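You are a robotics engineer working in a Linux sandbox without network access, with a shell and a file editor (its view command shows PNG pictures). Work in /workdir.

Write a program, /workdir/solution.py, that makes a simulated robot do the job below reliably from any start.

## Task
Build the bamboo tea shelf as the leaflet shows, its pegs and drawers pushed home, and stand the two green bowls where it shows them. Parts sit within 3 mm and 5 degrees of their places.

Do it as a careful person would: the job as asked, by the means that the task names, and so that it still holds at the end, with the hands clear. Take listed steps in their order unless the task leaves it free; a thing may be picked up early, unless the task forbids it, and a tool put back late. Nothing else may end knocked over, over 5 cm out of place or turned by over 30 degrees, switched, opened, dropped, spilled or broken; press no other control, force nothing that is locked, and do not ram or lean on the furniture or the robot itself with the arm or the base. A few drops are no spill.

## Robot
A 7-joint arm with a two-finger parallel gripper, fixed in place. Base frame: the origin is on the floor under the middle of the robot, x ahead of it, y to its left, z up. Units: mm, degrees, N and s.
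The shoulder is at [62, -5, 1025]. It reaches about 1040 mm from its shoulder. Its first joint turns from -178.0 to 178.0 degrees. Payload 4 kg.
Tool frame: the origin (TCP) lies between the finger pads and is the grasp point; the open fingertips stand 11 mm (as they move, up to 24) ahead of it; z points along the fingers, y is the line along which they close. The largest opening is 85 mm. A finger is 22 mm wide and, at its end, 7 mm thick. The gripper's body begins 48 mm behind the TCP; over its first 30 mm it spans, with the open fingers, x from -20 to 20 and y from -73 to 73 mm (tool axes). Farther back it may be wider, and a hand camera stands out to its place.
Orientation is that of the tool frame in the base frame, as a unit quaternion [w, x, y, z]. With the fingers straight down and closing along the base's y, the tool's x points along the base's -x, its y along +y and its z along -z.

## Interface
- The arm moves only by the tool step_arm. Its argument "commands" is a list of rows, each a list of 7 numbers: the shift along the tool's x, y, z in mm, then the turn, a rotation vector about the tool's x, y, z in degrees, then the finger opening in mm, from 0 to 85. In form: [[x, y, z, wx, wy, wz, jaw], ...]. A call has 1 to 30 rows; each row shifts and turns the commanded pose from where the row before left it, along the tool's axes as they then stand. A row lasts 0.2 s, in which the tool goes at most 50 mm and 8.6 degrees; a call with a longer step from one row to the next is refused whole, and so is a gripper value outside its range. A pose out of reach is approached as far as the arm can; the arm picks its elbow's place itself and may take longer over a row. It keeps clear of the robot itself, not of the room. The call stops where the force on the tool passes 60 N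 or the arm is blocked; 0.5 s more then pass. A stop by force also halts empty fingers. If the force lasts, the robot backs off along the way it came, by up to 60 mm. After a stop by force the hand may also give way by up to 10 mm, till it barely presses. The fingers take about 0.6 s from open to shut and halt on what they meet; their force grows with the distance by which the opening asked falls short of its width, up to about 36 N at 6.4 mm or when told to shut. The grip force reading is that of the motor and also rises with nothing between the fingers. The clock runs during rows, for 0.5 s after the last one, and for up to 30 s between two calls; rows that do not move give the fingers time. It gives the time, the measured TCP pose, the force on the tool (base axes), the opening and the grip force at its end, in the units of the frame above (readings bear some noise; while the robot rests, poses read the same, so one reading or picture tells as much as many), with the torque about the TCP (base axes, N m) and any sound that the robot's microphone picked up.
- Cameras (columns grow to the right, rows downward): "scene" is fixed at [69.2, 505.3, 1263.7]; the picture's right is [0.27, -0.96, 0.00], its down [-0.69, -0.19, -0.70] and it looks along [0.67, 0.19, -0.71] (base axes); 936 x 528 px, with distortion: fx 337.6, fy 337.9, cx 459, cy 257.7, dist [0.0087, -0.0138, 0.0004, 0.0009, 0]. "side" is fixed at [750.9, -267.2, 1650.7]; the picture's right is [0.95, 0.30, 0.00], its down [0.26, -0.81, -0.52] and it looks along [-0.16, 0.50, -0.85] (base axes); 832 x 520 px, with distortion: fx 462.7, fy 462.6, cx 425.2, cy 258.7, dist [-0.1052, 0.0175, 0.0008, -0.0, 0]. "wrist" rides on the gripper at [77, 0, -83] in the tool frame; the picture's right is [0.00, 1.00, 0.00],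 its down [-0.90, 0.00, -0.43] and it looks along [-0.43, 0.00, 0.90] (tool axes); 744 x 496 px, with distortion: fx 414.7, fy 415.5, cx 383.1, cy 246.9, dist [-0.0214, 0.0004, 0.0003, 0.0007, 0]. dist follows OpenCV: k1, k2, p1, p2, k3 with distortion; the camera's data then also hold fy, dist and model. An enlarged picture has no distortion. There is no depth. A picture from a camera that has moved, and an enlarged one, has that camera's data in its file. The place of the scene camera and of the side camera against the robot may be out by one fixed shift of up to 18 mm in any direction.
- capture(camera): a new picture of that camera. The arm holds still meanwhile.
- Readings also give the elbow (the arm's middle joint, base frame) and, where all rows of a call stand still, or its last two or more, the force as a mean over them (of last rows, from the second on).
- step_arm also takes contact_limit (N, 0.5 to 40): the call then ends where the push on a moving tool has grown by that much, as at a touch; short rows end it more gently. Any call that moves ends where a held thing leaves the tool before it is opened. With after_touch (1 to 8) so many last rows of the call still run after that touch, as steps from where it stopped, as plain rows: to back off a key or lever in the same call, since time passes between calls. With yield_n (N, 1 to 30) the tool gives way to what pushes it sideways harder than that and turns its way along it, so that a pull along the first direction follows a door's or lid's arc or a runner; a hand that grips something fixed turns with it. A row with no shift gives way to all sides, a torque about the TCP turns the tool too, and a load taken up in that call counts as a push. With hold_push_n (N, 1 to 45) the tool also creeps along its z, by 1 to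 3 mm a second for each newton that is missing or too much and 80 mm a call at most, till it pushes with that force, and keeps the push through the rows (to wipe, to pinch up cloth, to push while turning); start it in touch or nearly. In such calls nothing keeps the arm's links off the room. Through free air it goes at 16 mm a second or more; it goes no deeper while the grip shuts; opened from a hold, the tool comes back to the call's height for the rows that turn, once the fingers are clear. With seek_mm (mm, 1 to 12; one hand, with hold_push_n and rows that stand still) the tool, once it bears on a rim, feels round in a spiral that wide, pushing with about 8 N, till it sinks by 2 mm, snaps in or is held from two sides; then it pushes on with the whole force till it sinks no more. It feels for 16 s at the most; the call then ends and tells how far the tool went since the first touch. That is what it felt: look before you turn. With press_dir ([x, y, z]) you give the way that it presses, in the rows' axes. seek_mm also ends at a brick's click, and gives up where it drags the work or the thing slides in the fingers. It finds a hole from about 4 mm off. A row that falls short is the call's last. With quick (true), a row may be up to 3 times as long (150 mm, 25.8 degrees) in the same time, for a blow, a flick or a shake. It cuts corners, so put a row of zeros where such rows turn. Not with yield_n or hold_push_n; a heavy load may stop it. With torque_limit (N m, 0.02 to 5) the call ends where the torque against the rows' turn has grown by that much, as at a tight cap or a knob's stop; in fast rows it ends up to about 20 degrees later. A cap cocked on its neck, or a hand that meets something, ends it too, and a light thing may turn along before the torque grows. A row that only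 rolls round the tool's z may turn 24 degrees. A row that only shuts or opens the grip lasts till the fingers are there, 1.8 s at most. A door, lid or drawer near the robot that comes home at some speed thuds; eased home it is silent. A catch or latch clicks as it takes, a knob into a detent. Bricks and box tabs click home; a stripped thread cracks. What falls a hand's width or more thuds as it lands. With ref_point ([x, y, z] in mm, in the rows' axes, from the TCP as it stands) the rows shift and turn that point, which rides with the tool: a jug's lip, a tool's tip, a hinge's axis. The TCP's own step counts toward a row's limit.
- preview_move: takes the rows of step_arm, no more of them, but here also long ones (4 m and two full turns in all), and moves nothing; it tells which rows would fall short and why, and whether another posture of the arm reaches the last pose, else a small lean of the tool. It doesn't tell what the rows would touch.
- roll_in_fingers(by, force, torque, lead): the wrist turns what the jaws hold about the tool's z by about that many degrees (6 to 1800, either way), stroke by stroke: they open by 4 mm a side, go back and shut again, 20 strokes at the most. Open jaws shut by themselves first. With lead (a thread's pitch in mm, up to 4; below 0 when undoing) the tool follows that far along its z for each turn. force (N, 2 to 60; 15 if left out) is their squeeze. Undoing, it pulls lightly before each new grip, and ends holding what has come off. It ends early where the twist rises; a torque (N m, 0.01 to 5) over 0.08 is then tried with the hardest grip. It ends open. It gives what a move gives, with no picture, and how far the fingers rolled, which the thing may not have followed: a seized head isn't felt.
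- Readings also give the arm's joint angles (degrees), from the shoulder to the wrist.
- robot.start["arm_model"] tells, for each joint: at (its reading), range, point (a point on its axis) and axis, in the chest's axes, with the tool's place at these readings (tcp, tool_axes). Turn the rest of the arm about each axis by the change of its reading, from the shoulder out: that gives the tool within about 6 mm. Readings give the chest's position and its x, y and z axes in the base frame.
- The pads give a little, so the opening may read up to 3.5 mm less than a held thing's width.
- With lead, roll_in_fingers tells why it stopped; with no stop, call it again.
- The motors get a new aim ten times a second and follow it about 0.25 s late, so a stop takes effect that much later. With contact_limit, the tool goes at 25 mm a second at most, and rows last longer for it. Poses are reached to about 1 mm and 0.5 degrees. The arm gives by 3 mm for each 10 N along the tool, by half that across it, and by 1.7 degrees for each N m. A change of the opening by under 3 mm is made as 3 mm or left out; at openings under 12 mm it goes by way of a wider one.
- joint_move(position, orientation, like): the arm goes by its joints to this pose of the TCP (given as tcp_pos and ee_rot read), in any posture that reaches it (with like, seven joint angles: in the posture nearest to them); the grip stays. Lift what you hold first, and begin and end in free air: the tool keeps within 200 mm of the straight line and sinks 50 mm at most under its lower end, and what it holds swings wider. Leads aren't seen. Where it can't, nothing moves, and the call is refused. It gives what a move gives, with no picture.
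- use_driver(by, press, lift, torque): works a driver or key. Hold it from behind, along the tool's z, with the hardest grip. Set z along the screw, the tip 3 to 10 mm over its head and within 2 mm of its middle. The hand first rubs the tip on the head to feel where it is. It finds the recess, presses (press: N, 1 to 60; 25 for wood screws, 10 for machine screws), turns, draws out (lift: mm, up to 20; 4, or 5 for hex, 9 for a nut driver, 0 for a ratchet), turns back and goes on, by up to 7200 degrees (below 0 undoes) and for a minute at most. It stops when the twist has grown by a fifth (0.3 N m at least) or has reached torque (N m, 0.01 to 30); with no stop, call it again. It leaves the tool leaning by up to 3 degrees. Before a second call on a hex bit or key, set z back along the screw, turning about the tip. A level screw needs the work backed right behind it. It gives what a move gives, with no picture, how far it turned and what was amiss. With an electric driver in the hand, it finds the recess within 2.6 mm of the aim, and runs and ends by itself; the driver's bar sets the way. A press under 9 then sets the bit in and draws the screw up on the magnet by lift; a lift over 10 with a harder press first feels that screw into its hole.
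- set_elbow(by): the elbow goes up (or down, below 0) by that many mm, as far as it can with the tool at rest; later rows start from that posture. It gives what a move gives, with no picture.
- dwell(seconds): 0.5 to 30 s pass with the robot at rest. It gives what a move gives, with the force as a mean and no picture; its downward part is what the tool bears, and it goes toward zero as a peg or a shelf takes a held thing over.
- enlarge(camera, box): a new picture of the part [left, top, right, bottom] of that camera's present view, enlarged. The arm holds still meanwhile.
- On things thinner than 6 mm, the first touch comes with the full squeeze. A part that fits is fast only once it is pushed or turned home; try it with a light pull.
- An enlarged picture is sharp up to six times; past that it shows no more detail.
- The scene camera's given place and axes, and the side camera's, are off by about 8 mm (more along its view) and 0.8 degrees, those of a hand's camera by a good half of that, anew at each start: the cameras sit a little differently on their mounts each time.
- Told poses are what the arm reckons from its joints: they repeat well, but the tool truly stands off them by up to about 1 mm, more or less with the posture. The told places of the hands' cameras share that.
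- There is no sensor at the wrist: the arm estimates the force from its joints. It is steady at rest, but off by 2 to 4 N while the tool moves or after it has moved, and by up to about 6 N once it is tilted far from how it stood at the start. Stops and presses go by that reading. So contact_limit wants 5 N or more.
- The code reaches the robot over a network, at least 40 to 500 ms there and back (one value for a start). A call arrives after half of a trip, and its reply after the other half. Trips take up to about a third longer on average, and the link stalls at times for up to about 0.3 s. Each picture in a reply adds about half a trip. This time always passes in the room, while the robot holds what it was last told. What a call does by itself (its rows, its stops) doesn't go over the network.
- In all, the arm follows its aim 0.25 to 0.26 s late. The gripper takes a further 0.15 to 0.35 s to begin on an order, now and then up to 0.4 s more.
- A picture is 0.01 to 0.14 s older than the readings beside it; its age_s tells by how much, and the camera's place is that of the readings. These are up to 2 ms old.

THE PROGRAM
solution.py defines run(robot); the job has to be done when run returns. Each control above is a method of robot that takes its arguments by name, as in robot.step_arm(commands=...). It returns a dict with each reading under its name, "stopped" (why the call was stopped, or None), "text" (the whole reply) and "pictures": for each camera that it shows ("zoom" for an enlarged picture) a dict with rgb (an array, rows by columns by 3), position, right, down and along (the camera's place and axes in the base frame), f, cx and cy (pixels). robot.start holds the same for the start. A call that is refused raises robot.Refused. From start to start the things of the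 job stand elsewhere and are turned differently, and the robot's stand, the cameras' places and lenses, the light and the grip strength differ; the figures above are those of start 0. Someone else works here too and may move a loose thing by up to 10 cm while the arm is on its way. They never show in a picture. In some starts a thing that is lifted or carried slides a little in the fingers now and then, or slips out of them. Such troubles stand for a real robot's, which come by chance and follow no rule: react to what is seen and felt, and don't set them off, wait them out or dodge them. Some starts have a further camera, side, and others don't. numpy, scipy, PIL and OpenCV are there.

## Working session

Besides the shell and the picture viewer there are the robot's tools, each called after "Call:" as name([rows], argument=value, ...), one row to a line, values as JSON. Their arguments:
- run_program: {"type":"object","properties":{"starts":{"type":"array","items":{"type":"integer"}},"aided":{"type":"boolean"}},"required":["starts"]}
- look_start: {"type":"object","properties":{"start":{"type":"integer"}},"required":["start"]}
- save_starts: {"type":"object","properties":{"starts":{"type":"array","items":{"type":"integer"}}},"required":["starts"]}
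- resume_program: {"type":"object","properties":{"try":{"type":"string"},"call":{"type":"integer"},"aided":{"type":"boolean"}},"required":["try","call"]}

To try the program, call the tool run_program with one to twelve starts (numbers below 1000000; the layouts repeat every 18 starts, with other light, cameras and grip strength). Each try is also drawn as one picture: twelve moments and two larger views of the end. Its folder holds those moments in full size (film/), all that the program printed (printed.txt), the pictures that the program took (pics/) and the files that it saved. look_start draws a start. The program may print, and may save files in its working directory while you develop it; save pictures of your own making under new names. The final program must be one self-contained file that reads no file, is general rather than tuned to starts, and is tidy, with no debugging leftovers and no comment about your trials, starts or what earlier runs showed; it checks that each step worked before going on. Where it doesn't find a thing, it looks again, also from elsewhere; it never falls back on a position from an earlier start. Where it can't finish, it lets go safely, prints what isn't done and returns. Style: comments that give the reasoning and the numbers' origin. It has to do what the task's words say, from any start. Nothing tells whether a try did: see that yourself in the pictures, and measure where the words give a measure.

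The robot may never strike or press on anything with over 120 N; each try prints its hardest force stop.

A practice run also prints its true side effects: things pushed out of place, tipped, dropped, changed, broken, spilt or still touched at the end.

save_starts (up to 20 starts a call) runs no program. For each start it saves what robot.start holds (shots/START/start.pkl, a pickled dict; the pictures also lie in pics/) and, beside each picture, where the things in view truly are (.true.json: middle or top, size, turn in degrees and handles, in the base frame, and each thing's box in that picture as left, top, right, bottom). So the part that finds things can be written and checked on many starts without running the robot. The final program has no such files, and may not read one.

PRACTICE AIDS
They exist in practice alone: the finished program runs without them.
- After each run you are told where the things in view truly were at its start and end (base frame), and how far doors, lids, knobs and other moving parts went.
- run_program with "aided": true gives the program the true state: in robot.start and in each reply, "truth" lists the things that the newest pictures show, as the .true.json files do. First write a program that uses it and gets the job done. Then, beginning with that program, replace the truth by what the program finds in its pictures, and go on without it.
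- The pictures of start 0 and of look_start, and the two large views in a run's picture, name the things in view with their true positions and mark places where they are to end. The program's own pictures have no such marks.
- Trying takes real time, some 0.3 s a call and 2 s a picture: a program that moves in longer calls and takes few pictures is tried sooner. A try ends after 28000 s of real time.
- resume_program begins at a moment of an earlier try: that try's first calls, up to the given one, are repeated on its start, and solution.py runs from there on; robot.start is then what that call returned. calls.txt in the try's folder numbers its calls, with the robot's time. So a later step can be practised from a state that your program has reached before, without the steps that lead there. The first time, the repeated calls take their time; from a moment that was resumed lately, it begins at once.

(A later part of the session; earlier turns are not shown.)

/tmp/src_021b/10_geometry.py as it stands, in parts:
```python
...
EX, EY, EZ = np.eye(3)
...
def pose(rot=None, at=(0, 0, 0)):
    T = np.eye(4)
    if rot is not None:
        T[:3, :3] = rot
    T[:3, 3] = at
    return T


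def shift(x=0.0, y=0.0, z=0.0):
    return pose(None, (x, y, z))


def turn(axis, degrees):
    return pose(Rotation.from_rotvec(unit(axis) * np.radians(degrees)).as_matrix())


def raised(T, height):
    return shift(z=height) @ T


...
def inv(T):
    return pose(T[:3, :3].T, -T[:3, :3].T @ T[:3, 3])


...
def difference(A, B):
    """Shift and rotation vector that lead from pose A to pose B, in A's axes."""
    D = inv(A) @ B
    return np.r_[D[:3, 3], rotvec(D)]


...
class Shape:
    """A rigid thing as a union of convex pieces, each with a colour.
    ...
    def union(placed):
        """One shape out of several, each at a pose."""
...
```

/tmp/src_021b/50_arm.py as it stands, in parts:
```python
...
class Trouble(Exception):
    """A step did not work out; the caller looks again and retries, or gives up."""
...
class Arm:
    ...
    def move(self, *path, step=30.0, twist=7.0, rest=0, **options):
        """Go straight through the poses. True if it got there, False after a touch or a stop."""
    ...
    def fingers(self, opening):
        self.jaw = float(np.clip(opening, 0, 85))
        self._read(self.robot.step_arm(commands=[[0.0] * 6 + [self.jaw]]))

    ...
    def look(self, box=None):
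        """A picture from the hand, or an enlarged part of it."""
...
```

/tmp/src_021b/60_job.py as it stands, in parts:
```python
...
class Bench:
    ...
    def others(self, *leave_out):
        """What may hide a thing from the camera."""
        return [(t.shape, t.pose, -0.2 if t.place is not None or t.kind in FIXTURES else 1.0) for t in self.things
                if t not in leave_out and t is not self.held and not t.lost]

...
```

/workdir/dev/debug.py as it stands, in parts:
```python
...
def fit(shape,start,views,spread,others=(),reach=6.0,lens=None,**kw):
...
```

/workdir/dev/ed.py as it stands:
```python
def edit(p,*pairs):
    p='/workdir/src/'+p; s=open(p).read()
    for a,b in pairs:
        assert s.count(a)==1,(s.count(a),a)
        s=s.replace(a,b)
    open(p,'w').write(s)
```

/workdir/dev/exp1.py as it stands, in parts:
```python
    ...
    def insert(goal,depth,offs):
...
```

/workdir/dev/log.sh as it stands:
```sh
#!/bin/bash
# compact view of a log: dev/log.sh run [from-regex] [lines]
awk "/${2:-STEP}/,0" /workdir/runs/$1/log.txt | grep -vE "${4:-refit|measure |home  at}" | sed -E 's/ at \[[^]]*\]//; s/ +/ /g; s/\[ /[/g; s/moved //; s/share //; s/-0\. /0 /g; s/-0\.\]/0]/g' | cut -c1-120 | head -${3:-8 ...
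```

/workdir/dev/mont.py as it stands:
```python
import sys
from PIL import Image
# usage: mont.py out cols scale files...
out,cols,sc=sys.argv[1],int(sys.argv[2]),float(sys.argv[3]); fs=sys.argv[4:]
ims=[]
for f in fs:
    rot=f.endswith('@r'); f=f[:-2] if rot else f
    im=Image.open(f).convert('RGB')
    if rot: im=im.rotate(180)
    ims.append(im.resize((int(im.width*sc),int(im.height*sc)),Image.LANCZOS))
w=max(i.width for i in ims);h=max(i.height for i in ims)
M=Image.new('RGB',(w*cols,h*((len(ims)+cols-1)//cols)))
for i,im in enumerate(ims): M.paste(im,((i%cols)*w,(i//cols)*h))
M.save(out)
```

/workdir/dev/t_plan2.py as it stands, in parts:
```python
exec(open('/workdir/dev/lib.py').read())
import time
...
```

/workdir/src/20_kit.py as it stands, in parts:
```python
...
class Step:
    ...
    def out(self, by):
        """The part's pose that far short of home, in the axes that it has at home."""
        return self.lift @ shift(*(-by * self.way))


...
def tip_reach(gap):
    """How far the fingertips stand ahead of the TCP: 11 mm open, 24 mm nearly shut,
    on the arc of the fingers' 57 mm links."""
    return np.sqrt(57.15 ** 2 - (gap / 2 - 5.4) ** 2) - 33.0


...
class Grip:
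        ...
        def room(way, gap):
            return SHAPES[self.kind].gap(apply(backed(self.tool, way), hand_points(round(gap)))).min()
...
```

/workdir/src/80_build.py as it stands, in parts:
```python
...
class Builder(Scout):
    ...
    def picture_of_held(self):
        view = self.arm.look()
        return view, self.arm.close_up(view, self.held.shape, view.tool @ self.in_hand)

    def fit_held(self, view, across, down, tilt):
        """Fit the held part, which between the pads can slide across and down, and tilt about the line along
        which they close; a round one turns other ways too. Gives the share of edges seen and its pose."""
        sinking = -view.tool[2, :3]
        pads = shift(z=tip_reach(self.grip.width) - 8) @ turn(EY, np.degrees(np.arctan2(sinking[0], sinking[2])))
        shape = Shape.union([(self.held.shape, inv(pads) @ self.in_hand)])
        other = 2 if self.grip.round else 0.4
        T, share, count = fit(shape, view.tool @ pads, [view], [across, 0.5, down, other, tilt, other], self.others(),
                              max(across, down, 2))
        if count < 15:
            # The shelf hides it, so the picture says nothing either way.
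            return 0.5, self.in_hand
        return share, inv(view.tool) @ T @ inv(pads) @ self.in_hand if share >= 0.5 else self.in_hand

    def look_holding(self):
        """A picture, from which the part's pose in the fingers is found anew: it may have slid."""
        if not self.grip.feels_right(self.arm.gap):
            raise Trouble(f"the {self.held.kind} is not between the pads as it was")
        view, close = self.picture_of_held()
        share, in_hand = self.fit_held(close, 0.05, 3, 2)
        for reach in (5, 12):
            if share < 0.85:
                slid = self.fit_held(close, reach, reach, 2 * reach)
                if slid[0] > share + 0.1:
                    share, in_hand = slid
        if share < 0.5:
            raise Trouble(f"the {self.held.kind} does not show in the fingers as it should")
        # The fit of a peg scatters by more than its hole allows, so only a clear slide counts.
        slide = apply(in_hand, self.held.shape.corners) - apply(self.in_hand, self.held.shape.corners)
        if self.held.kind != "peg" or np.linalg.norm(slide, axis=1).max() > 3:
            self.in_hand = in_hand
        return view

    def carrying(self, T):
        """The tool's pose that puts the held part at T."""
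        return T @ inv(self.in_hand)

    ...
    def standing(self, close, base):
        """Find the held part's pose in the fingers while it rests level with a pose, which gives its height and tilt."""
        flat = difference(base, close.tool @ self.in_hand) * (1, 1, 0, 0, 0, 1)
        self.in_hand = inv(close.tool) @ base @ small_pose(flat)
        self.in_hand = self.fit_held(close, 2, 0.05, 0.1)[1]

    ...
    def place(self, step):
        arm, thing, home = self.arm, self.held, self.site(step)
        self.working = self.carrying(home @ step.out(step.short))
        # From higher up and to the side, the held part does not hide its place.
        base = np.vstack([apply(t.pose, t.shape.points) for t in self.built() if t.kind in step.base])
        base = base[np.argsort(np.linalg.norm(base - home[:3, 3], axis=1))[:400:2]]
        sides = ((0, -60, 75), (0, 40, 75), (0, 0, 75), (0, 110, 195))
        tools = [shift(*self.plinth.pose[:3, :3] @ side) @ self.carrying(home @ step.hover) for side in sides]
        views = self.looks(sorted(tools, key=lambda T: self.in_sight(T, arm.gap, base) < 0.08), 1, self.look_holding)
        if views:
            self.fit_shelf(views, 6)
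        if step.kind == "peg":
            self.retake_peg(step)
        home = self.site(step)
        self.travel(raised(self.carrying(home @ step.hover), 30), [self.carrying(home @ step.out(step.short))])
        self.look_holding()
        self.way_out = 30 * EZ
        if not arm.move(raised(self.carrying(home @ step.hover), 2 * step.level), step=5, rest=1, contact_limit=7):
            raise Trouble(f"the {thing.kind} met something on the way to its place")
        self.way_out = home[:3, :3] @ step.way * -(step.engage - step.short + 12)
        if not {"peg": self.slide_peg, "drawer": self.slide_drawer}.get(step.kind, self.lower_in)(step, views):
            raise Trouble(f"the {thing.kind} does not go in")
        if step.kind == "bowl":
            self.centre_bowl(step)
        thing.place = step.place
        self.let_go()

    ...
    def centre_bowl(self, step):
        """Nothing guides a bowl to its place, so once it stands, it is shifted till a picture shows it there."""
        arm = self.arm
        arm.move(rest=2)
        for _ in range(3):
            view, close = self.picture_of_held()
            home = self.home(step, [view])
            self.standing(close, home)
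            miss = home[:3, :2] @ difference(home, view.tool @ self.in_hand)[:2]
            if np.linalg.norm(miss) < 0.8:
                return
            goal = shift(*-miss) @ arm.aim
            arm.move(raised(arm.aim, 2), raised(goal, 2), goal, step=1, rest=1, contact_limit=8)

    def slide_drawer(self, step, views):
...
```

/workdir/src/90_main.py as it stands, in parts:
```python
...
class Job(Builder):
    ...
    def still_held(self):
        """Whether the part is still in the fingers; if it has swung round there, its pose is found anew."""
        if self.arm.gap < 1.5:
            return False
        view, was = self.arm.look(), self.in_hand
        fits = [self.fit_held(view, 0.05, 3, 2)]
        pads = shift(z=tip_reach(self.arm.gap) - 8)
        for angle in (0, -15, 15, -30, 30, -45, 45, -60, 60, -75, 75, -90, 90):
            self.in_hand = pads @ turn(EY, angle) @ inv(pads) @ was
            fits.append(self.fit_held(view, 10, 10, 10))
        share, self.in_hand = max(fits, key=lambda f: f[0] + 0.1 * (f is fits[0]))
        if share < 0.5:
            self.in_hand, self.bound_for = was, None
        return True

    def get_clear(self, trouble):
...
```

```bash
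cd /workdir; ls runs | tail -8; dev/log.sh 025_start26 'STEP 2' 70 'refit|measure |home  at' | head -70
```

```text
023_start11
023_start5
023_start9
024_start5
025_start12
025_start14
025_start15
025_start26
STEP 2 short upright 112 t 123
 PICK short upright [295. 535. 770.] cost -0.3 grip [0 0. 39.] 56 [-1. 0. 0] lean 0 0 112
 fit053 fitted tall_upright [0.2 0.1 0.3 -0.1 -0.3 -0.2] 0.99 n 167 pic 116
 fit054 fitted tall_upright [-0.7 0.9 0.1 -0.2 -0.3 0.1] 0.99 n 317 pic 116
 fit055 fitted short_upright [-0.6 1.2 0.1 0. -0.5 0. ] 0.99 n 255 pic 116
 fit056 fitted peg [1. -0.1 0.2 1.2 1.2 0.3] 0.94 n 336 pic 119
 fit057 fitted short_upright [-0.3 -0.5 0. 0 0. 0 ] 0.99 n 255 pic 119
 fit058 fit_held [-0.1 -0.2 0 0.1 0.1 0.3] 0.97 n 76 pic 123
 fit059 fit_held [0 0.2 1.4 0.4 0.5 0.2] 0.46 n 107 pic 129
 fit060 fit_held [-1.8 0.2 5.5 0.3 6.5 0.1] 0.59 n 111 pic 129
 fit061 fit_held [-1.8 0.2 5.5 0.4 6.5 0.1] 0.58 n 111 pic 129
 fit062 frame [0.5 0.2 -0.4 0. 0. 0. ] 0.85 n 183 pic 129
 fit063 fit_held [0 -0.1 0.7 -0.4 1.7 0.1] 0.65 n 112 pic 132
 fit064 fit_held [-2. -0.2 2.6 -0.4 3.1 0 ] 0.65 n 114 pic 132
 fit065 fit_held [-2.1 -0.2 2.6 -0.3 3.2 -0.1] 0.67 n 113 pic 132
 fit066 fit_held [0 0 0.1 0 0.6 -0.2] 0.68 n 111 pic 135
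 fit067 fit_held [-2.1 -0.3 1.7 0. 2. -0.1] 0.74 n 114 pic 135
 fit068 fit_held [-2. -0.2 1.7 0. 2. -0.1] 0.74 n 114 pic 135
 fit069 frame [0 -0.1 -0.2 0. 0. 0. ] 0.91 n 250 pic 135
 [137] STOP touch
 [140] STOP touch
 [143] STOP touch
 fit071 fit_held [0 0.1 -0.5 -0.3 0.8 0 ] 0.52 n 111 pic 146
 fit072 fit_held [-1.8 -0.1 1.4 0. 1.4 -0.1] 0.68 n 114 pic 146
 fit073 fit_held [-2. -0.1 1.6 0.1 1.6 -0.1] 0.70 n 114 pic 146
 fit074 frame [-0.1 0. -0.1 0. 0. 0. ] 0.91 n 252 pic 146
 [148] STOP touch
 [151] STOP touch
 [154] STOP touch
 fit076 fit_held [0. -0.1 -0.1 -0.1 -0.5 -0.1] 0.63 n 114 pic 157
 fit077 fit_held [0.7 -0.1 -0.6 -0.1 -0.9 -0.2] 0.67 n 113 pic 157
 fit078 fit_held [0.7 -0.1 -0.6 -0.1 -0.9 -0.2] 0.66 n 113 pic 157
 fit079 frame [-0.1 0.2 -0.2 0. 0. 0. ] 0.94 n 245 pic 157
 [159] STOP touch
 [162] STOP touch
 [165] STOP touch
 fit081 fit_held [0. 0.1 0.1 -0.2 0.5 0 ] 0.54 n 114 pic 168
 fit082 fit_held [0.8 0. -0.5 -0.2 -0.1 -0.1] 0.55 n 113 pic 168
 fit083 fit_held [0.6 0. -0.4 -0.2 0.2 -0.1] 0.58 n 113 pic 168
 fit084 frame [-0.1 -0.2 -0.3 0. 0. 0 ] 0.91 n 252 pic 168
 [170] STOP touch
 [173] STOP touch
 [176] STOP touch
## Trouble: the short upright does not go in. 177
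 fit086 fit_held [0. -0.3 -0.4 0.1 -2.7 -0.2] 0.57 n 114 pic 180
 fit087 fit_held [1.4 0 -1.5 0.2 -3.5 0.2] 0.57 n 111 pic 180
 fit088 fit_held [1.5 0 -1.6 0.1 11.4 0.3] 0.57 n 114 pic 180
 fit089 fit_held [-15. -0.2 12.6 -0.3 10.3 0.2] 0.38 n 137 pic 180
 fit090 fit_held [3.8 0. 3.4 0.3 19.7 0.2] 1.00 n 115 pic 180
 fit091 fit_held [-9. 0.4 8.6 0.1 17.9 -0.1] 0.39 n 94 pic 180
 fit092 fit_held [-2.5 -0.4 -2.6 0.1 0.5 0 ] 0.42 n 98 pic 180
 fit093 fit_held [-8.6 0.3 7.6 -0.2 8.1 0.2] 0.41 n 92 pic 180
 fit094 fit_held [10.4 -0.2 -11. 0.3 2. -0.2] 0.40 n 50 pic 180
 fit095 fit_held [-7.7 -0.4 6. 0 -1.2 0.2] 0.43 n 103 pic 180
 fit096 fit_held [-9.4 0.4 7.4 0.1 10.5 -0.4] 0.42 n 115 pic 180
 fit097 fit_held [-7.9 -0.4 5.5 0.1 -11.1 -0.2] 0.43 n 85 pic 180
 fit098 fit_held [0.9 0.2 -6.7 0 8.9 0.2] 0.39 n 115 pic 180
 fit099 fit_held [-3.6 0. 1.2 0.1 -16.2 0.2] 0.36 n 125 pic 180
STEP 2 short upright 180 t 170
 fit100 fit_held [0 0 -0.2 -0.1 0.3 0.1] 1.00 n 115 pic 183
 fit101 frame [0.1 0.4 -0.6 0. 0. 0 ] 0.90 n 184 pic 183
 fit102 fit_held [0 0. 0. 0. 0.1 0.1] 1.00 n 115 pic 186
 fit103 fit_held [0 0. 0.1 0.1 0.1 -0.1] 1.00 n 115 pic 189
 fit104 frame [0. -0.3 -0.1 0. 0. 0. ] 0.92 n 250 pic 189
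 [191] STOP touch
 fit106 fit_held [0 0. 0. 0. 0.2 0. ] 1.00 n 96 pic 194
 fit107 frame [0. -0.1 0 0. 0. 0. ] 1.00 n 94 pic 194
 way_left [-0.2 0.4 0.2 0. 0.2 -0.1] F [-0.8 -0.1 1.4]
 fit109 frame [0 0.1 -0.1 0 0. 0.2] 0.97 n 256 pic 198
 fit110 way_left short_upright [0. 0.1 0.1 -0.2 -0.1 -0.2] 0.98 n 131 pic 198
```

```bash
cd /workdir; dev/log.sh 025_start26 'STEP 12' 70; cat dev/exp5.py dev/resume.py
```

```text
STEP 12 bowl 690 t 675
 PICK bowl [531. 747. 748.] cost 1.9 grip [-6. 0. 37.] 49.5 [0.8 0 0.6] lean 40 40 690
 fit391 fitted bowl [-0.1 -0.3 -0.4 0 0.2 -0.1] 0.99 n 237 pic 693
 fit392 fitted bowl [-0.2 0.4 0.2 0.1 -0.2 -0.4] 0.99 n 248 pic 698
 fit393 fit_held [0.6 -0.2 0. 3.6 0. 0.2] 1.00 n 61 pic 703
 fit394 fit_held [0 0 0.4 -0.9 0 -0.2] 0.93 n 59 pic 710
 fit395 frame [0.1 0.1 -0.3 0 0 0 ] 0.89 n 382 pic 709
 fit396 fit_held [0 0 0. -0.5 0. -0.2] 0.97 n 60 pic 714
 fit397 fit_held [0 0 0 -0.3 0.1 0 ] 0.95 n 61 pic 718
 fit398 frame [-0.3 -0.1 -0.1 0 -0.1 0. ] 0.90 n 531 pic 717
 fit400 fit_held [0. 0. 0 -0.1 0.1 0 ] 1.00 n 61 pic 722
 fit401 frame [0. 0.5 0.2 0 0 0. ] 0.92 n 149 pic 721
 way_left [0.5 -0.1 0.8 0.1 0. -0.1] F [-2.5 0. 6.7]
 fit404 fit_held [0. 0.1 0 -2.7 0 -0.3] 0.95 n 63 pic 725
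 STANDING bowl [0.4 0.1 0.8 0.2 0. 0 ] [0.5 -1.3 0.1 -2.7 0. 0.2] 725
 fit406 fit_held [0 -1.3 0 -2.7 0 0.3] 0.95 n 63 pic 728
 STANDING bowl [0.5 -1.2 0 -2.7 0 0.3] [0.5 -1.2 0.1 -2.7 0. 0 ] 728
 fit408 fit_held [0. -1.3 0 -3.2 0 0.5] 0.95 n 63 pic 731
 STANDING bowl [0.2 -0.8 0.2 -2.7 0.1 0 ] [0.2 -1. 0.1 -3.2 0. -0.5] 731
 fit409 frame [-0.2 0.1 0.2 -0.2 -0.1 -0.1] 0.81 n 511 pic 738
 fit410 frame [-0.4 -0.2 0 -0.2 0 -0.2] 0.88 n 573 pic 742
 fit411 way_left bowl [-0.7 1.8 0.4 0.4 -0.1 -0.2] 0.96 n 254 pic 742
 MEASURE bowl [-0.7 1.8 0.4 0.4 -0.1 -0.2]
INSPECT 742
 fit412 frame [-0.2 0.2 0.2 -0.2 -0.1 0. ] 0.81 n 447 pic 746
 fit413 frame [-0.3 0 0.3 -0.2 -0.1 0 ] 0.96 n 407 pic 749
 fit414 frame [-0.4 -0.2 0.4 -0.2 0 -0.1] 0.88 n 462 pic 752
 fit415 way_left peg [1. 0.5 -1.9 -0.7 0.6 -0.4] 0.63 n 309 pic 752
 fit416 way_left peg [-4.6 0.1 0.3 0.8 -1.7 -0.9] 0.86 n 248 pic 752
 fit417 way_left peg [-0.6 0.4 -0.5 0.3 -0.5 -0.9] 0.94 n 257 pic 752
 fit418 way_left peg [4.5 0.3 -0.4 0.6 -2.4 -1.2] 0.95 n 270 pic 752
 fit419 way_left peg [3.7 0.5 0.2 1. 0.7 -1.3] 0.44 n 275 pic 752
 fit420 way_left peg [-1.1 1.1 -1.5 1.2 -1.6 -3.1] 0.41 n 269 pic 752
 fit421 way_left peg [-1.5 3. 0.9 1.3 0. -5.8] 0.26 n 249 pic 752
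 fit422 way_left peg [2.1 -3.1 0 0.3 -0.6 1.7] 0.18 n 319 pic 752
 MEASURE peg [-0.5 0.3 -0.4 0.6 -2.4 -1.2]
 fit423 way_left peg [2.3 -0.9 -2.6 0.7 -0.2 -0.1] 0.56 n 346 pic 752
 fit424 way_left peg [-4.1 -0.2 0.8 -1.3 -2.8 0.8] 0.79 n 410 pic 752
 fit425 way_left peg [-0.3 -0.6 -0.6 -1.4 -0.9 0.5] 0.85 n 377 pic 752
 fit426 way_left peg [3.3 -1.4 -2.2 -2.1 0.4 0.5] 0.69 n 369 pic 752
 fit427 way_left peg [1.7 -0.6 0.2 -1.9 -1.9 1.1] 0.37 n 474 pic 752
 fit428 way_left peg [0.2 -0.8 0.8 -2.5 0.7 1. ] 0.37 n 492 pic 752
 fit429 way_left peg [1.2 1.1 -1.7 -1.9 0.8 0.3] 0.32 n 417 pic 752
 fit430 way_left peg [1.8 1. 1.7 -2.4 -2.4 1.4] 0.23 n 388 pic 752
 MEASURE peg [-0.3 -0.6 -0.6 -1.4 -0.9 0.5]
 fit431 way_left drawer [0.6 -1. 0.4 -1. -0.9 0.7] 0.88 n 301 pic 752
 fit432 way_left drawer [0.2 4.6 -0.9 5. -1.2 0.8] 0.65 n 274 pic 752
 fit433 way_left drawer [-0.4 1.7 0.1 1.6 1.3 1.4] 0.37 n 373 pic 752
 fit434 way_left drawer [-4.1 -1.7 1.1 -1.4 -0.1 4.5] 0.14 n 526 pic 752
 fit435 way_left drawer [-3.2 -0.1 1.5 3.5 1. -0.5] 0.18 n 467 pic 752
 fit436 way_left drawer [-1.3 -3.3 2. -5.4 0.5 -0.1] 0.25 n 620 pic 752
 fit437 way_left drawer [-3.3 1.8 0.6 0.6 0.9 -0.1] 0.30 n 508 pic 752
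 fit438 way_left drawer [-3.7 1.9 0.1 1. 1.1 0.3] 0.20 n 504 pic 752
 fit439 way_left drawer [-2.9 4.1 1.4 -1.8 0.6 0.2] 0.09 n 539 pic 752
 fit440 way_left drawer [-2.8 1.7 1.5 -0.5 0.9 -0.3] 0.03 n 590 pic 752
 fit441 way_left drawer [-2.3 2.1 1.9 1.6 1.2 0 ] 0.04 n 715 pic 752
 MEASURE drawer [0.6 -1. 0.4 -1. -0.9 0.7]
 fit442 way_left drawer [0 -0.7 0.1 -1.2 0.6 -0.2] 0.95 n 312 pic 752
 fit443 way_left drawer [0.7 3.9 1. 4.5 -0.2 0. ] 0.61 n 297 pic 752
 fit444 way_left drawer [0.6 2.9 -0.7 3. -0.4 -0.4] 0.37 n 408 pic 752
 fit445 way_left drawer [-1.7 -1.2 0.3 -1.4 0.3 1.2] 0.15 n 500 pic 752
 fit446 way_left drawer [0 1.1 0.5 4. 0.8 -2.3] 0.11 n 466 pic 752
 fit447 way_left drawer [2.1 -3.1 1.9 -6.4 -1.9 0 ] 0.24 n 608 pic 752
 fit448 way_left drawer [-0.7 1.2 -0.3 0.2 0.7 -0.2] 0.25 n 513 pic 752
 fit449 way_left drawer [0.1 2.2 -0.7 0.9 -0.2 -0.4] 0.18 n 521 pic 752
 fit450 way_left drawer [-0.5 3. -0.5 0.7 0.5 -1. ] 0.03 n 528 pic 752
 fit451 way_left drawer [-0.5 -1. -0.2 0.9 0.7 1. ] 0.01 n 611 pic 752
 fit452 way_left drawer [-0.3 2.5 -0.1 0.7 0.5 0.1] 0.03 n 670 pic 752
 MEASURE drawer [0 -0.7 0.1 -1.2 0.6 -0.2]
 fit453 way_left bowl [0.5 -0.9 0.2 0.5 -0.2 0.1] 0.95 n 179 pic 752

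_run=run; _Job=Job; _t0=_time.time()
def load_job(robot,path):
    global Builder
    keep=Builder; Builder=_Job
    B=load_state(robot,path); Builder=keep
    B.done=[s for s in STEPS if B.part_at(s)]
    return B
class Job(_Job):
    def __new__(cls,robot): return object.__new__(cls)
    def __init__(self,robot):
        if RESUME: self.__dict__.update(load_job(robot,f'/workdir/runs/{RESUME[0]}/state{RESUME[1]}.pkl').__dict__); robot.n=RESUME[2]
        else: super().__init__(robot)
    def survey(self):
        if RESUME: return
        _quiet[0]=True; super().survey(); _quiet[0]=False
        log('survey',self.arm.robot.n,'MB',_mem(),round(_time.time()-_t0),difference(SAME,self.arm.lens.fix),[t.kind for t in self.things if t.lost or t.kind in FIXTURES])
    def do(self,step):
        k=STEPS.index(step); log('STEP',k,step.kind,self.arm.robot.n,'t',round(_time.time()-_t0))
        if not self.held and not os.path.exists(f'state{k}.pkl'): save_state(self,k)
        super().do(step)
    def pick(self,thing,plan):
        g=plan.grip; log('  PICK',thing.kind,np.round(thing.middle),'cost',round(plan.cost,1),'grip',np.round(g.tool[:3,3]),g.width,np.round(g.tool[:3,0],1),'lean',round(180-lean(plan.start@g.tool)),round(180-lean(plan.goal@g.tool)),self.arm.robot.n)
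        return super().pick(thing,plan)
    def inspect(self):
        log('INSPECT',self.arm.robot.n); save_state(self,f'_i{self.arm.robot.n}'); super().inspect(); log('  after inspect: done',[STEPS.index(s) for s in self.done],'lost',[t.kind for t in self.things if t.lost])
    def put_away(self):
        log('PUT AWAY',self.arm.robot.n); super().put_away()
    def search_round(self,point):
        l=[t for t in self.things if t.lost]; super().search_round(point)
        log('  SEARCH',self.arm.robot.n,[(t.kind,None if t.lost else (np.round(t.middle),round(lean(t.pose)))) for t in l])
def run(robot):
    try: _run(Spy(robot))
    except Exception:
        import traceback; log(traceback.format_exc()); raise
if RESUME and len(RESUME)>3:
    _do=Job.do
    def _do2(self,step):
        if STEPS.index(step)>RESUME[3]: raise SystemExit
        _do(self,step)
    Job.do=_do2
    _r2=run
    def run(robot):
        try: _r2(robot)
        except SystemExit: pass
RESUME=None
```

```bash
cd /workdir; awk '$1>=718 && $1<=736' runs/025_start26/moves.txt | grep -v '^ ' | sed -E 's/ q=.*F=/ F=/; s/ M=.*gap/ gap/; s/ j=.*\]//' ; grep -E 'fit40[0-8]' runs/025_start26/log.txt; python3 dev/mont.py /tmp/m.png 2 1.0 runs/025_start26/fits/40{3,4,7,8}.jpg
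```

```text
718 enlarge rows=0 {} t=None p=None F=None gap=None gf=None j=None 
719 step_arm rows=3 {} t=1236.6 p=[495.5, 376.0, 925.3] F=[-1.4, 0.8, 2.5] gap=49.5 gf=40.4 
720 step_arm rows=4 {'contact_limit': 6} t=1238.2 p=[495.7, 376.1, 922.2] F=[-2.5, 0.0, 6.7] gap=49.5 gf=40.6 
721 capture rows=0 {} t=None p=None F=None gap=None gf=None j=None 
722 enlarge rows=0 {} t=None p=None F=None gap=None gf=None j=None 
723 step_arm rows=2 {} t=1240.4 p=[495.9, 376.3, 922.2] F=[-2.2, 0.2, 6.7] gap=49.5 gf=40.3 
724 capture rows=0 {} t=None p=None F=None gap=None gf=None j=None 
725 enlarge rows=0 {} t=None p=None F=None gap=None gf=None j=None 
726 step_arm rows=7 {'contact_limit': 8} t=1243.6 p=[496.2, 377.8, 922.2] F=[-2.1, -0.6, 7.2] gap=49.5 gf=40.8 
727 capture rows=0 {} t=None p=None F=None gap=None gf=None j=None 
728 enlarge rows=0 {} t=None p=None F=None gap=None gf=None j=None 
729 step_arm rows=7 {'contact_limit': 8} t=1246.8 p=[496.6, 378.6, 922.2] F=[-1.8, -0.7, 7.1] gap=49.5 gf=40.5 
730 capture rows=0 {} t=None p=None F=None gap=None gf=None j=None 
731 enlarge rows=0 {} t=None p=None F=None gap=None gf=None j=None 
732 step_arm rows=7 {'contact_limit': 8} t=1250.0 p=[497.1, 379.6, 922.1] F=[-1.5, -1.1, 6.8] gap=49.5 gf=40.2 
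733 step_arm rows=1 {} t=1251.8 p=[496.9, 379.9, 922.0] F=[-0.7, -0.3, 0.9] gap=66.7 gf=0.0 
734 step_arm rows=4 {} t=1253.4 p=[484.9, 391.2, 938.4] F=[-1.6, 0.1, 1.0] gap=66.7 gf=0.1 
735 step_arm rows=3 {} t=1254.7 p=[459.9, 415.9, 980.7] F=[-1.8, 2.3, 1.1] gap=66.7 gf=0.0 
736 preview_move rows=8 {} t=None p=None F=None gap=None gf=None j=None 
   fit400 fit_held  at [501.4 370.5 913. ] moved [ 0.   0.  -0.  -0.1  0.1 -0. ] share 1.00 n 61 pic 722
   fit401 frame  at [515.8 344.4 731. ] moved [ 0.   0.5  0.2 -0.  -0.   0. ] share 0.92 n 149 pic 721
   fit402 home  at [515.8 344.4 731. ] moved [-0.   0.   0.2 -0.  -0.  -0. ] share 0.91 n 145 pic 721
   fit403 home  at [515.9 344.4 731. ] moved [ 0.1  0.   0.2 -0.  -0.  -0. ] share 0.94 n 146 pic 724
   fit404 fit_held  at [501.6 370.5 913. ] moved [ 0.   0.1 -0.  -2.7 -0.  -0.3] share 0.95 n 63 pic 725
   fit405 home  at [516.  345.7 730.6] moved [-0.8  1.1 -0.2 -0.1 -0.1 -0.1] share 0.88 n 145 pic 727
   fit406 fit_held  at [502.6 373.1 912.5] moved [-0.  -1.3 -0.  -2.7 -0.   0.3] share 0.95 n 63 pic 728
   fit407 home  at [516.2 346.1 730.8] moved [-0.9  1.5  0.1 -0.  -0.1 -0.1] share 0.84 n 146 pic 730
   fit408 fit_held  at [503.  374.  912.8] moved [ 0.  -1.3 -0.  -3.2 -0.   0.5] share 0.95 n 63 pic 731
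```

View /tmp/m.png

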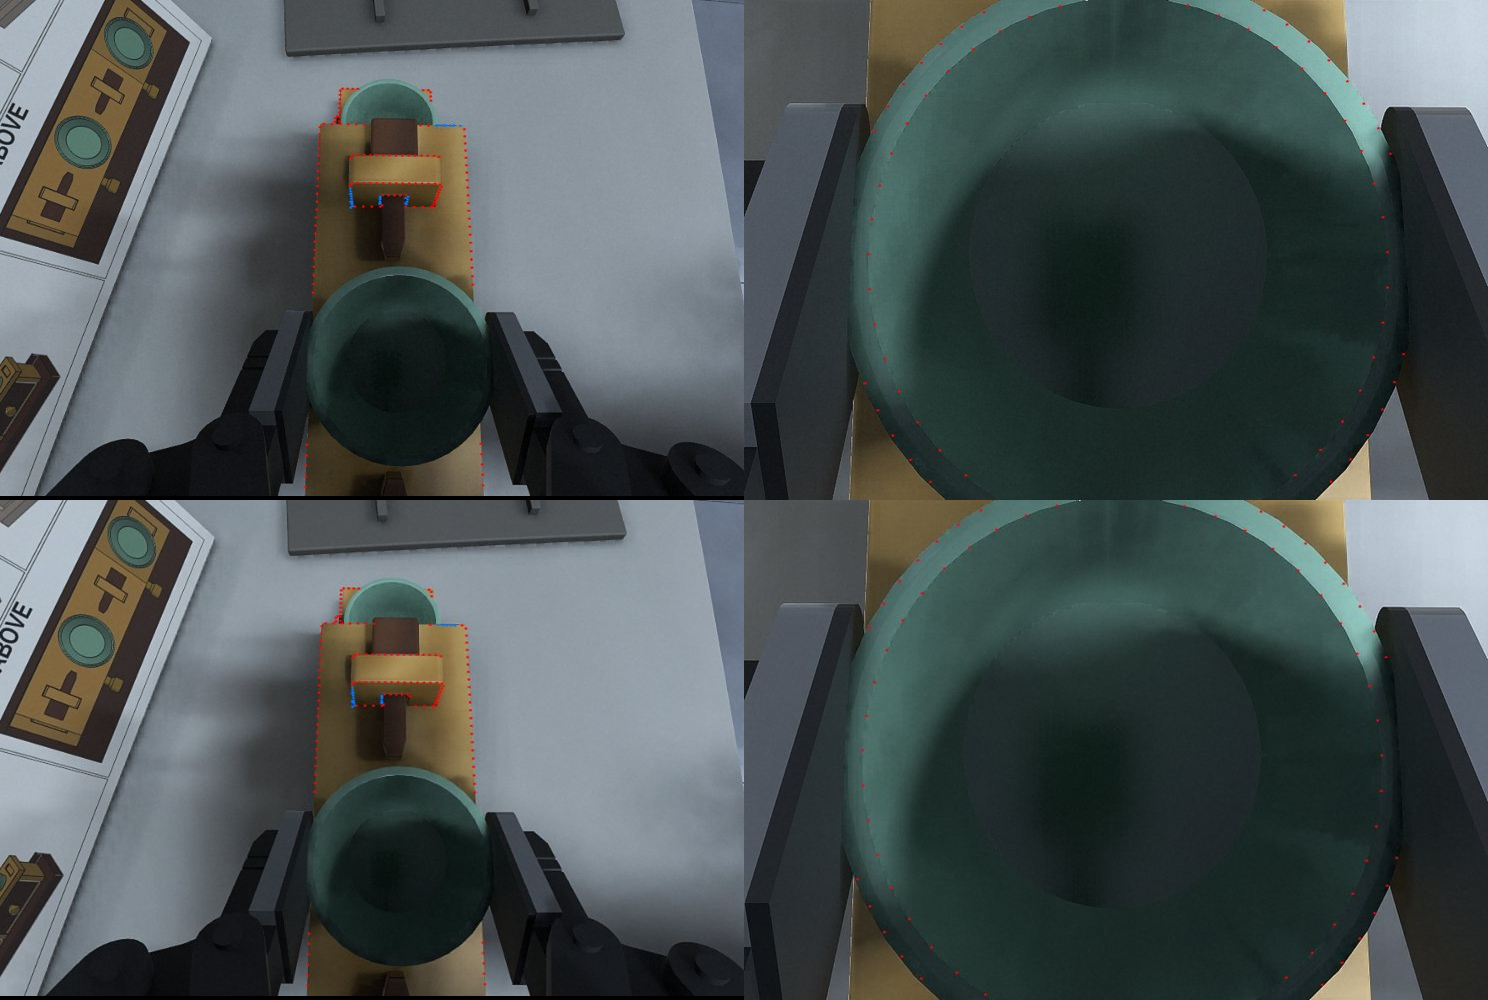

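```bash
cd /workdir; grep -A22 '^716 ' runs/025_start26/moves.txt | sed -E 's/ q=.*F=/ F=/; s/ M=.*gap/ gap/; s/ j=.*\]//' | grep -v None; grep -E '\[7[12][0-9]\]' runs/025_start26/log.txt; for r in 025_start12 025_start14 025_start15 023_start9; do echo $r; grep -E 'STANDING bowl|MEASURE bowl' runs/$r/log.txt; done
```

```text
716 step_arm rows=1 {} t=1233.9 p=[495.9, 376.2, 934.8] F=[-1.7, 0.3, 1.8] gap=49.5 gf=40.2 
   off [ 0.6 -0.   0. ] [-0.1 -0.1 -0.1] True
719 step_arm rows=3 {} t=1236.6 p=[495.5, 376.0, 925.3] F=[-1.4, 0.8, 2.5] gap=49.5 gf=40.4 
   off [ 0.6 -0.5 -0.3] [-0.3  0.  -0. ] True
720 step_arm rows=4 {'contact_limit': 6} t=1238.2 p=[495.7, 376.1, 922.2] F=[-2.5, 0.0, 6.7] gap=49.5 gf=40.6 
   off [ 0.8 -0.4  3.6] [ 0.2 -0.1 -0.1] True
723 step_arm rows=2 {} t=1240.4 p=[495.9, 376.3, 922.2] F=[-2.2, 0.2, 6.7] gap=49.5 gf=40.3 
   off [ 1.  -0.2  3.6] [ 0.2 -0.1 -0.1] True
726 step_arm rows=7 {'contact_limit': 8} t=1243.6 p=[496.2, 377.8, 922.2] F=[-2.1, -0.6, 7.2] gap=49.5 gf=40.8 
   off [ 0.7 -0.   3.6] [ 0.  -0.2 -0.2] True
729 step_arm rows=7 {'contact_limit': 8} t=1246.8 p=[496.6, 378.6, 922.2] F=[-1.8, -0.7, 7.1] gap=49.5 gf=40.5 
   off [ 0.7 -0.4  3.6] [ 0.2 -0.1 -0.1] True
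732 step_arm rows=7 {'contact_limit': 8} t=1250.0 p=[497.1, 379.6, 922.1] F=[-1.5, -1.1, 6.8] gap=49.5 gf=40.2 
025_start12
   STANDING bowl [-0.4 -0.6  1.   0.1 -0.   0.4] [-0.9 -0.3  0.1  0.6 -0.   0.7] 659
   STANDING bowl [ 0.4 -0.7  0.1  0.6 -0.1  0.7] [ 0.3 -0.8  0.1  0.5 -0.   1. ] 662
   STANDING bowl [-0.3  0.1  0.3  0.5  0.   1.1] [-0.4  0.2  0.1  0.7 -0.   1.2] 665
   MEASURE bowl [ 0.1 -0.2  0.5 -0.1  0.2 -0.4]
   STANDING bowl [-0.1 -0.2  1.1 -0.1  0.1  0.2] [ 0.6 -0.3  0.1 -0.3 -0.1  0.4] 709
   MEASURE bowl [ 0.6 -0.5  0.7 -0.1  0.1 -0.6]
   MEASURE bowl [ 0.3 -0.   0.5  0.1 -0.2  0.1]
   MEASURE bowl [ 0.5 -0.7  0.7 -0.2  0.5  0.2]
025_start14
   STANDING bowl [-0.7  0.7  0.8  0.2 -0.2  0.3] [-1.3  0.5  0.1 -0.1  0.1  0.3] 573
   STANDING bowl [-1.   0.2  0.3 -0.1  0.   0.4] [-1.1  0.2  0.1 -0.   0.   0.3] 576
   STANDING bowl [-0.5  0.1  0.6 -0.1 -0.   0.3] [-0.8 -0.5  0.1 -1.  -0.   0.5] 579
   MEASURE bowl [ 0.2  0.3  0.3  0.   0.3 -0.1]
   STANDING bowl [-0.6  0.5  1.2 -0.   0.1  0. ] [ 0.1  1.   0.1  0.7 -0.  -0.1] 624
   STANDING bowl [ 0.4  0.2  0.1  0.7 -0.  -0.1] [ 0.4  0.2  0.1  0.7 -0.  -0.3] 627
   MEASURE bowl [ 0.5 -0.7  0.7  0.1  0.  -0.2]
   MEASURE bowl [ 0.3  0.5  0.5  0.3 -0.3 -0. ]
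   MEASURE bowl [ 0.5 -0.6  0.9  0.3  0.4 -0. ]
025_start15
   STANDING bowl [ 0.1  0.6  1.2  0.   0.1 -0.4] [-0.6  0.8  0.1  0.3  0.1 -0.2] 616
   STANDING bowl [ 0.3 -0.1  0.2  0.3  0.  -0.3] [ 0.2 -0.1  0.1  0.4  0.  -0.2] 619
   MEASURE bowl [-0.5 -0.6  0.2 -0.   0.4 -0.2]
   STANDING bowl [-0.2  1.   3.6 -0.1 -0.1 -0.7] [-0.9  3.9  0.1  3.4  2.2 -1. ] 663
   STANDING bowl [ 0.5 -0.1  0.3  3.4  2.2 -1. ] [ 2.4 -1.6 -0.1 -2.3 -1.3 -2.5] 666
   STANDING bowl [-0.7  0.2 -0.2 -2.3 -1.3 -2.5] [-2.5  1.8  0.1  3.5  2.2 -1.9] 669
   MEASURE bowl [-1.  -1.4  0.3  0.3  0.   0. ]
   MEASURE bowl [-0.2 -0.4  0.4  0.5 -0.3 -0.1]
   MEASURE bowl [-1.1 -1.5  0.6  0.5  0.4 -0.3]
023_start9
   MEASURE bowl [-1.9 -0.9  0.2  0.1  0.3 -0.1]
   MEASURE bowl [-0.7 -0.8  0.5  0.3  0.1  0.1]
   MEASURE bowl [-1.4 -0.6  0.2  0.6 -0.5 -0. ]
   MEASURE bowl [-0.8 -0.8  0.5  0.4  0.4 -0.1]
```

```bash
cd /workdir; grep -A12 '^732 ' runs/025_start26/moves.txt | sed -E 's/ q=.*F=/ F=/; s/ M=.*gap/ gap/; s/ j=.*\]//' | grep -v None;  grep -A30 '^656 ' runs/025_start15/moves.txt | sed -E 's/ q=.*F=/ F=/; s/ M=.*gap/ gap/; s/ j=.*\]//' | grep -v None; dev/log.sh 025_start15 'STEP 12' 26
```

```text
732 step_arm rows=7 {'contact_limit': 8} t=1250.0 p=[497.1, 379.6, 922.1] F=[-1.5, -1.1, 6.8] gap=49.5 gf=40.2 
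   off [ 0.6 -0.3  3.5] [ 0.2 -0.1 -0.1] True
733 step_arm rows=1 {} t=1251.8 p=[496.9, 379.9, 922.0] F=[-0.7, -0.3, 0.9] gap=66.7 gf=0.0 
734 step_arm rows=4 {} t=1253.4 p=[484.9, 391.2, 938.4] F=[-1.6, 0.1, 1.0] gap=66.7 gf=0.1 
   off [-0.1 -0.   0.7] [ 0.  -0.1 -0.1] True
735 step_arm rows=3 {} t=1254.7 p=[459.9, 415.9, 980.7] F=[-1.8, 2.3, 1.1] gap=66.7 gf=0.0 
   off [ 0.  -0.2  0.8] [ 0.  -0.1 -0.1] True
737 step_arm rows=9 {} t=1257.7 p=[492.5, 298.4, 1031.4] F=[-2.0, 2.2, 1.0] gap=84.8 gf=0.1 
   off [-0.1  0.5  0.6] [ 0.3 -0.1 -0.1] True
740 step_arm rows=30 {} t=1265.3 p=[448.7, 338.5, 1029.0] F=[-0.3, 0.4, 1.9] gap=84.8 gf=0.0 
657 step_arm rows=3 {} t=1117.9 p=[479.0, 338.2, 925.8] F=[0.3, 0.4, -0.3] gap=49.6 gf=25.7 
   off [-0.3  0.3 -0.7] [-0.1 -0.1 -0.2] True
658 step_arm rows=4 {'contact_limit': 6} t=1119.6 p=[479.3, 338.3, 925.6] F=[0.5, 0.1, 0.1] gap=49.6 gf=26.0 STOP
   off [ 0.   0.4 -0. ] [-0.1 -0.2 -0.2] False
661 step_arm rows=2 {} t=1121.9 p=[479.3, 338.3, 925.7] F=[0.5, 0.0, 0.1] gap=49.6 gf=25.7 
   off [0.  0.4 0.1] [-0.1 -0.2 -0.2] True
664 step_arm rows=9 {'contact_limit': 8} t=1125.5 p=[477.7, 334.4, 925.7] F=[0.9, 2.1, -1.0] gap=49.6 gf=25.9 
   off [ 0.5 -0.1  0.1] [-0.1 -0.2 -0.2] True
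667 step_arm rows=8 {'contact_limit': 8} t=1128.8 p=[476.6, 338.1, 925.7] F=[-0.1, 0.5, 0.1] gap=49.6 gf=25.8 
   off [-0.   0.8  0.1] [-0.1 -0.2 -0.2] True
670 step_arm rows=9 {'contact_limit': 8} t=1132.3 p=[477.4, 334.3, 925.8] F=[0.2, 1.2, 0.0] gap=49.6 gf=25.9 
   off [0.2 0.  0.2] [-0.1 -0.2 -0.2] True
671 step_arm rows=1 {} t=1133.7 p=[477.3, 334.5, 925.8] F=[0.3, 1.2, 0.1] gap=67.2 gf=0.0 
672 step_arm rows=4 {} t=1135.3 p=[483.2, 332.1, 950.6] F=[-0.7, 0.1, -2.3] gap=67.2 gf=0.1 
   off [0.9 0.3 0.6] [-0.1 -0.2 -0.2] True
673 step_arm rows=3 {} t=1136.6 p=[493.7, 326.4, 1003.7] F=[0.3, 1.1, 0.1] gap=67.2 gf=0.0 
   off [0.1 0.1 0.1] [-0.1 -0.2 -0.1] True
675 step_arm rows=30 {} t=1143.8 p=[476.6, 287.0, 1021.0] F=[0.5, 0.1, 0.2] gap=85.2 gf=0.1 
676 step_arm rows=15 {} t=1147.6 p=[467.8, 264.4, 1030.2] F=[0.1, 2.2, 0.6] gap=85.2 gf=0.1 
   off [-0.2  0.8 -0.8] [ 0.2 -0.1  0.1] True
STEP 12 bowl 629 t 629
 PICK bowl [428. 617. 746.] cost -0.2 grip [-2. 0. 39.] 49.5 [1. 0 0.2] lean 12 10 629
 fit322 fitted bowl [-2.5 0.9 1. 1.4 2.5 -0.9] 0.92 n 220 pic 632
 fit323 fitted bowl [0.6 0.2 1. 0.5 -0.8 0.1] 0.98 n 224 pic 637
 fit324 fit_held [-0.3 0 0. -0.6 0. -0.2] 0.99 n 79 pic 642
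 fit325 fit_held [0 -0.3 -0.3 1.5 -0.4 0.2] 0.83 n 74 pic 648
 fit326 fit_held [0.2 -0.3 -2.6 1.4 -3.1 0.8] 0.87 n 69 pic 648
 fit327 fit_held [0.3 -0.3 -2.8 1.4 -2.9 0.5] 0.89 n 70 pic 648
 fit328 frame [0.3 -0.1 1.2 -0.1 0. 0. ] 0.89 n 390 pic 647
 fit329 fit_held [0. -0.4 -1.2 2.6 -2.1 1.1] 0.89 n 74 pic 652
 fit330 fit_held [0. 0. 0 0.2 0. 0.9] 0.89 n 75 pic 656
 fit331 frame [0.1 -0.4 0.5 -0.3 0.1 0 ] 0.89 n 664 pic 655
 [658] STOP touch
 fit333 fit_held [0. 0. 0.1 0.1 0.2 0.6] 0.88 n 75 pic 660
 fit334 frame [0.3 0.1 0.4 -0.3 0.1 0 ] 0.88 n 272 pic 659
 way_left [-0.2 1. 3.6 -0.1 -0.1 -0.7] F [0.5 0.1 0.1]
 fit337 fit_held [-1. 0.8 0 -4. 0. 0.3] 0.94 n 81 pic 663
 STANDING bowl [-0.2 1. 3.6 -0.1 -0.1 -0.7] [-0.9 3.9 0.1 3.4 2.2 -1. ] 663
 fit339 fit_held [-0.8 -0.9 0. 2.7 0. 1.5] 0.60 n 78 pic 666
 STANDING bowl [0.5 -0.1 0.3 3.4 2.2 -1. ] [2.4 -1.6 -0.1 -2.3 -1.3 -2.5] 666
 fit341 fit_held [0.7 0.3 0 -4.1 0 -0.6] 0.96 n 80 pic 669
 STANDING bowl [-0.7 0.2 -0.2 -2.3 -1.3 -2.5] [-2.5 1.8 0.1 3.5 2.2 -1.9] 669
 fit342 frame [0.1 1.2 0.8 -0.1 0 0. ] 0.82 n 528 pic 677
 fit343 frame [-0.6 0.1 0.6 -0.2 0. 0. ] 0.84 n 552 pic 681
 fit344 way_left bowl [-1. -1.4 0.3 0.3 0. 0. ] 0.96 n 251 pic 681
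 MEASURE bowl [-1. -1.4 0.3 0.3 0. 0. ]
```

```bash
cd /workdir; cp -r src /tmp/src_025; cat dev/ed.py; cat > /tmp/e.py <<'EOF'
import sys; sys.path.insert(0,'/workdir/dev')
from ed import edit
edit('src/80_build.py',
('''    def fit_held(self, view, across, down, tilt):
        """Fit the held part, which between the pads can slide across and down, and tilt about the line along
        which they close; a round one turns other ways too. Gives the share of edges seen and its pose."""
        sinking = -view.tool[2, :3]
        pads = shift(z=tip_reach(self.grip.width) - 8) @ turn(EY, np.degrees(np.arctan2(sinking[0], sinking[2])))
        shape = Shape.union([(self.held.shape, inv(pads) @ self.in_hand)])
        other = 2 if self.grip.round else 0.4
        T, share, count = fit(shape, view.tool @ pads, [view], [across, 0.5, down, other, tilt, other], self.others(),
                              max(across, down, 2))
''','''    def fit_held(self, view, across, down, tilt, swing=0):
        """Fit the held part, which between the pads can slide across and down, and tilt about the line along
        which they close; a round one turns other ways too. Gives the share of edges seen and its pose."""
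        sinking = -view.tool[2, :3]
        pads = shift(z=tip_reach(self.grip.width) - 8) @ turn(EY, np.degrees(np.arctan2(sinking[0], sinking[2])))
        shape = Shape.union([(self.held.shape, inv(pads) @ self.in_hand)])
        other = min(tilt, 2) if self.grip.round else 0.4
        T, share, count = fit(shape, view.tool @ pads @ turn(EY, swing), [view], [across, 0.5, down, other, tilt, other],
                              self.others(), max(across, down, 2))
'''),
('''    def look_holding(self):
''','''    def follow_held(self, view):
        """Fit the held part where it was; if that fits badly, where it may have slid or swung to. The right pose
        shows 0.85 of the edges or more, and a wrong one up to 0.7."""
        best = self.fit_held(view, 0.05, 3, 2)
        for reach, swing in [(5, 0), (12, 0)] + [(10, side * a) for a in range(15, 91, 15) for side in (-1, 1)]:
            if best[0] < (0.75 if swing else 0.85):
                moved = self.fit_held(view, reach, reach, 2 * reach, swing)
                if moved[0] > best[0] + 0.1:
                    best = moved
        return best

    def look_holding(self):
'''),
('''        share, in_hand = self.fit_held(close, 0.05, 3, 2)
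        for reach in (5, 12):
            if share < 0.85:
                slid = self.fit_held(close, reach, reach, 2 * reach)
                if slid[0] > share + 0.1:
                    share, in_hand = slid
''','''        share, in_hand = self.follow_held(close)
'''),
('''        self.look_holding()
        self.way_out = 30 * EZ
''','''        self.look_holding()
        if self.room(self.carrying(home @ step.out(step.short)), self.grip.width) < -2:
            raise Trouble(f"the {thing.kind} has moved in the fingers, so that the hand has no room")
        self.way_out = 30 * EZ
'''),
('''        """Nothing guides a bowl to its place, so once it stands, it is shifted till a picture shows it there."""
        arm = self.arm
        arm.move(rest=2)
        for _ in range(3):
            view, close = self.picture_of_held()
            home = self.home(step, [view])
            self.standing(close, home)
            miss = home[:3, :2] @ difference(home, view.tool @ self.in_hand)[:2]
            if np.linalg.norm(miss) < 0.8:
                return
            goal = shift(*-miss) @ arm.aim
            arm.move(raised(arm.aim, 2), raised(goal, 2), goal, step=1, rest=1, contact_limit=8)
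''','''        """Nothing guides a bowl to its place, and it may hang askew. So it is let stand by itself, and shifted
        till a picture shows it there."""
        arm = self.arm
        for _ in range(3):
            arm.fingers(self.grip.opening)
            arm.move(raised(arm.aim, arm.tool[2, 3] - arm.aim[2, 3]), rest=1)
            view = arm.look()
            home = self.home(step, [view])
            stands, share, _ = fit(self.held.shape, home, [view], [3, 3, 0.5, 0.05, 0.05, 0.05], self.others(), 5)
            if share < 0.5:
                return
            self.in_hand = inv(view.tool) @ stands
            if np.linalg.norm(difference(home, stands)[:2]) < 1:
                return
            # Closing, the pads centre it.
            arm.fingers(0)
            self.in_hand[1, 3] = 0
            goal = shift(*(home - view.tool @ self.in_hand)[:2, 3]) @ arm.aim
            arm.move(raised(arm.aim, 5), raised(goal, 5), step=1.5, rest=1)
            arm.move(goal, step=1.5, rest=1, contact_limit=8)
'''))
edit('src/90_main.py',
('''        if self.arm.gap < 1.5:
            return False
        view, was = self.arm.look(), self.in_hand
        fits = [self.fit_held(view, 0.05, 3, 2)]
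        pads = shift(z=tip_reach(self.arm.gap) - 8)
        for angle in (0, -15, 15, -30, 30, -45, 45, -60, 60, -75, 75, -90, 90):
            self.in_hand = pads @ turn(EY, angle) @ inv(pads) @ was
            fits.append(self.fit_held(view, 10, 10, 10))
        share, self.in_hand = max(fits, key=lambda f: f[0] + 0.1 * (f is fits[0]))
        if share < 0.5:
            self.in_hand, self.bound_for = was, None
        return True
''','''        if self.arm.gap < 1.5 or self.arm.jaw > 0:
            return False
        share, self.in_hand = self.follow_held(self.arm.look())
        if share < 0.5:
            self.bound_for = None
        return True
'''))
EOF
python3 /tmp/e.py; grep -n "jaw" src/80_build.py src/90_main.py src/70_survey.py; for r in runs/025_* runs/023_*; do grep -h fit_held $r/log.txt | awk '{for(i=1;i<=NF;i++) if($i=="share") print $(i+1)}' | sort -n | awk '{a[NR]=$1} END{print NR, a[int(NR*0.05)+1],a[int(NR*0.25)],a[int(NR/2)]}'; done
```

```text
def edit(p,*pairs):
    p='/workdir/src/'+p; s=open(p).read()
    for a,b in pairs:
        assert s.count(a)==1,(s.count(a),a)
        s=s.replace(a,b)
    open(p,'w').write(s)
src/80_build.py:29:        arm.jaw = 85.0
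src/80_build.py:45:        arm.jaw = grip.opening
src/80_build.py:329:        self.arm.jaw = 85.0
src/80_build.py:374:        arm.jaw = opening
src/80_build.py:383:            arm.jaw = b - a
src/80_build.py:405:        arm.jaw = 0.0
src/90_main.py:70:        elif arm.jaw == 0 and arm.gap > 3:
src/90_main.py:136:                self.arm.jaw = 85.0
src/70_survey.py:116:        self.arm.jaw = 85.0
src/70_survey.py:235:        self.arm.jaw = 85.0
93 0.74 0.83 0.93
90 0.74 0.83 0.96
82 0.83 0.89 0.96
112 0.41 0.68 0.93
75 0.81 0.89 0.98
92 0.73 0.84 0.92
103 0.69 0.81 0.93
94 0.73 0.79 0.88Traceback (most recent call last):
  File "/tmp/e.py", line 3, in <module>
    edit('src/80_build.py',
    ~~~~^^^^^^^^^^^^^^^^^^^
    ('''    def fit_held(self, view, across, down, tilt):
    ^^^^^^^^^^^^^^^^^^^^^^^^^^^^^^^^^^^^^^^^^^^^^^^^^^^^^
    ...<78 lines>...
                arm.move(goal, step=1.5, rest=1, contact_limit=8)
                ^^^^^^^^^^^^^^^^^^^^^^^^^^^^^^^^^^^^^^^^^^^^^^^^^
    '''))
    ^^^^^
  File "/workdir/dev/ed.py", line 2, in edit
    p='/workdir/src/'+p; s=open(p).read()
                           ~~~~^^^
FileNotFoundError: [Errno 2] No such file or directory: '/workdir/src/src/80_build.py'
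```

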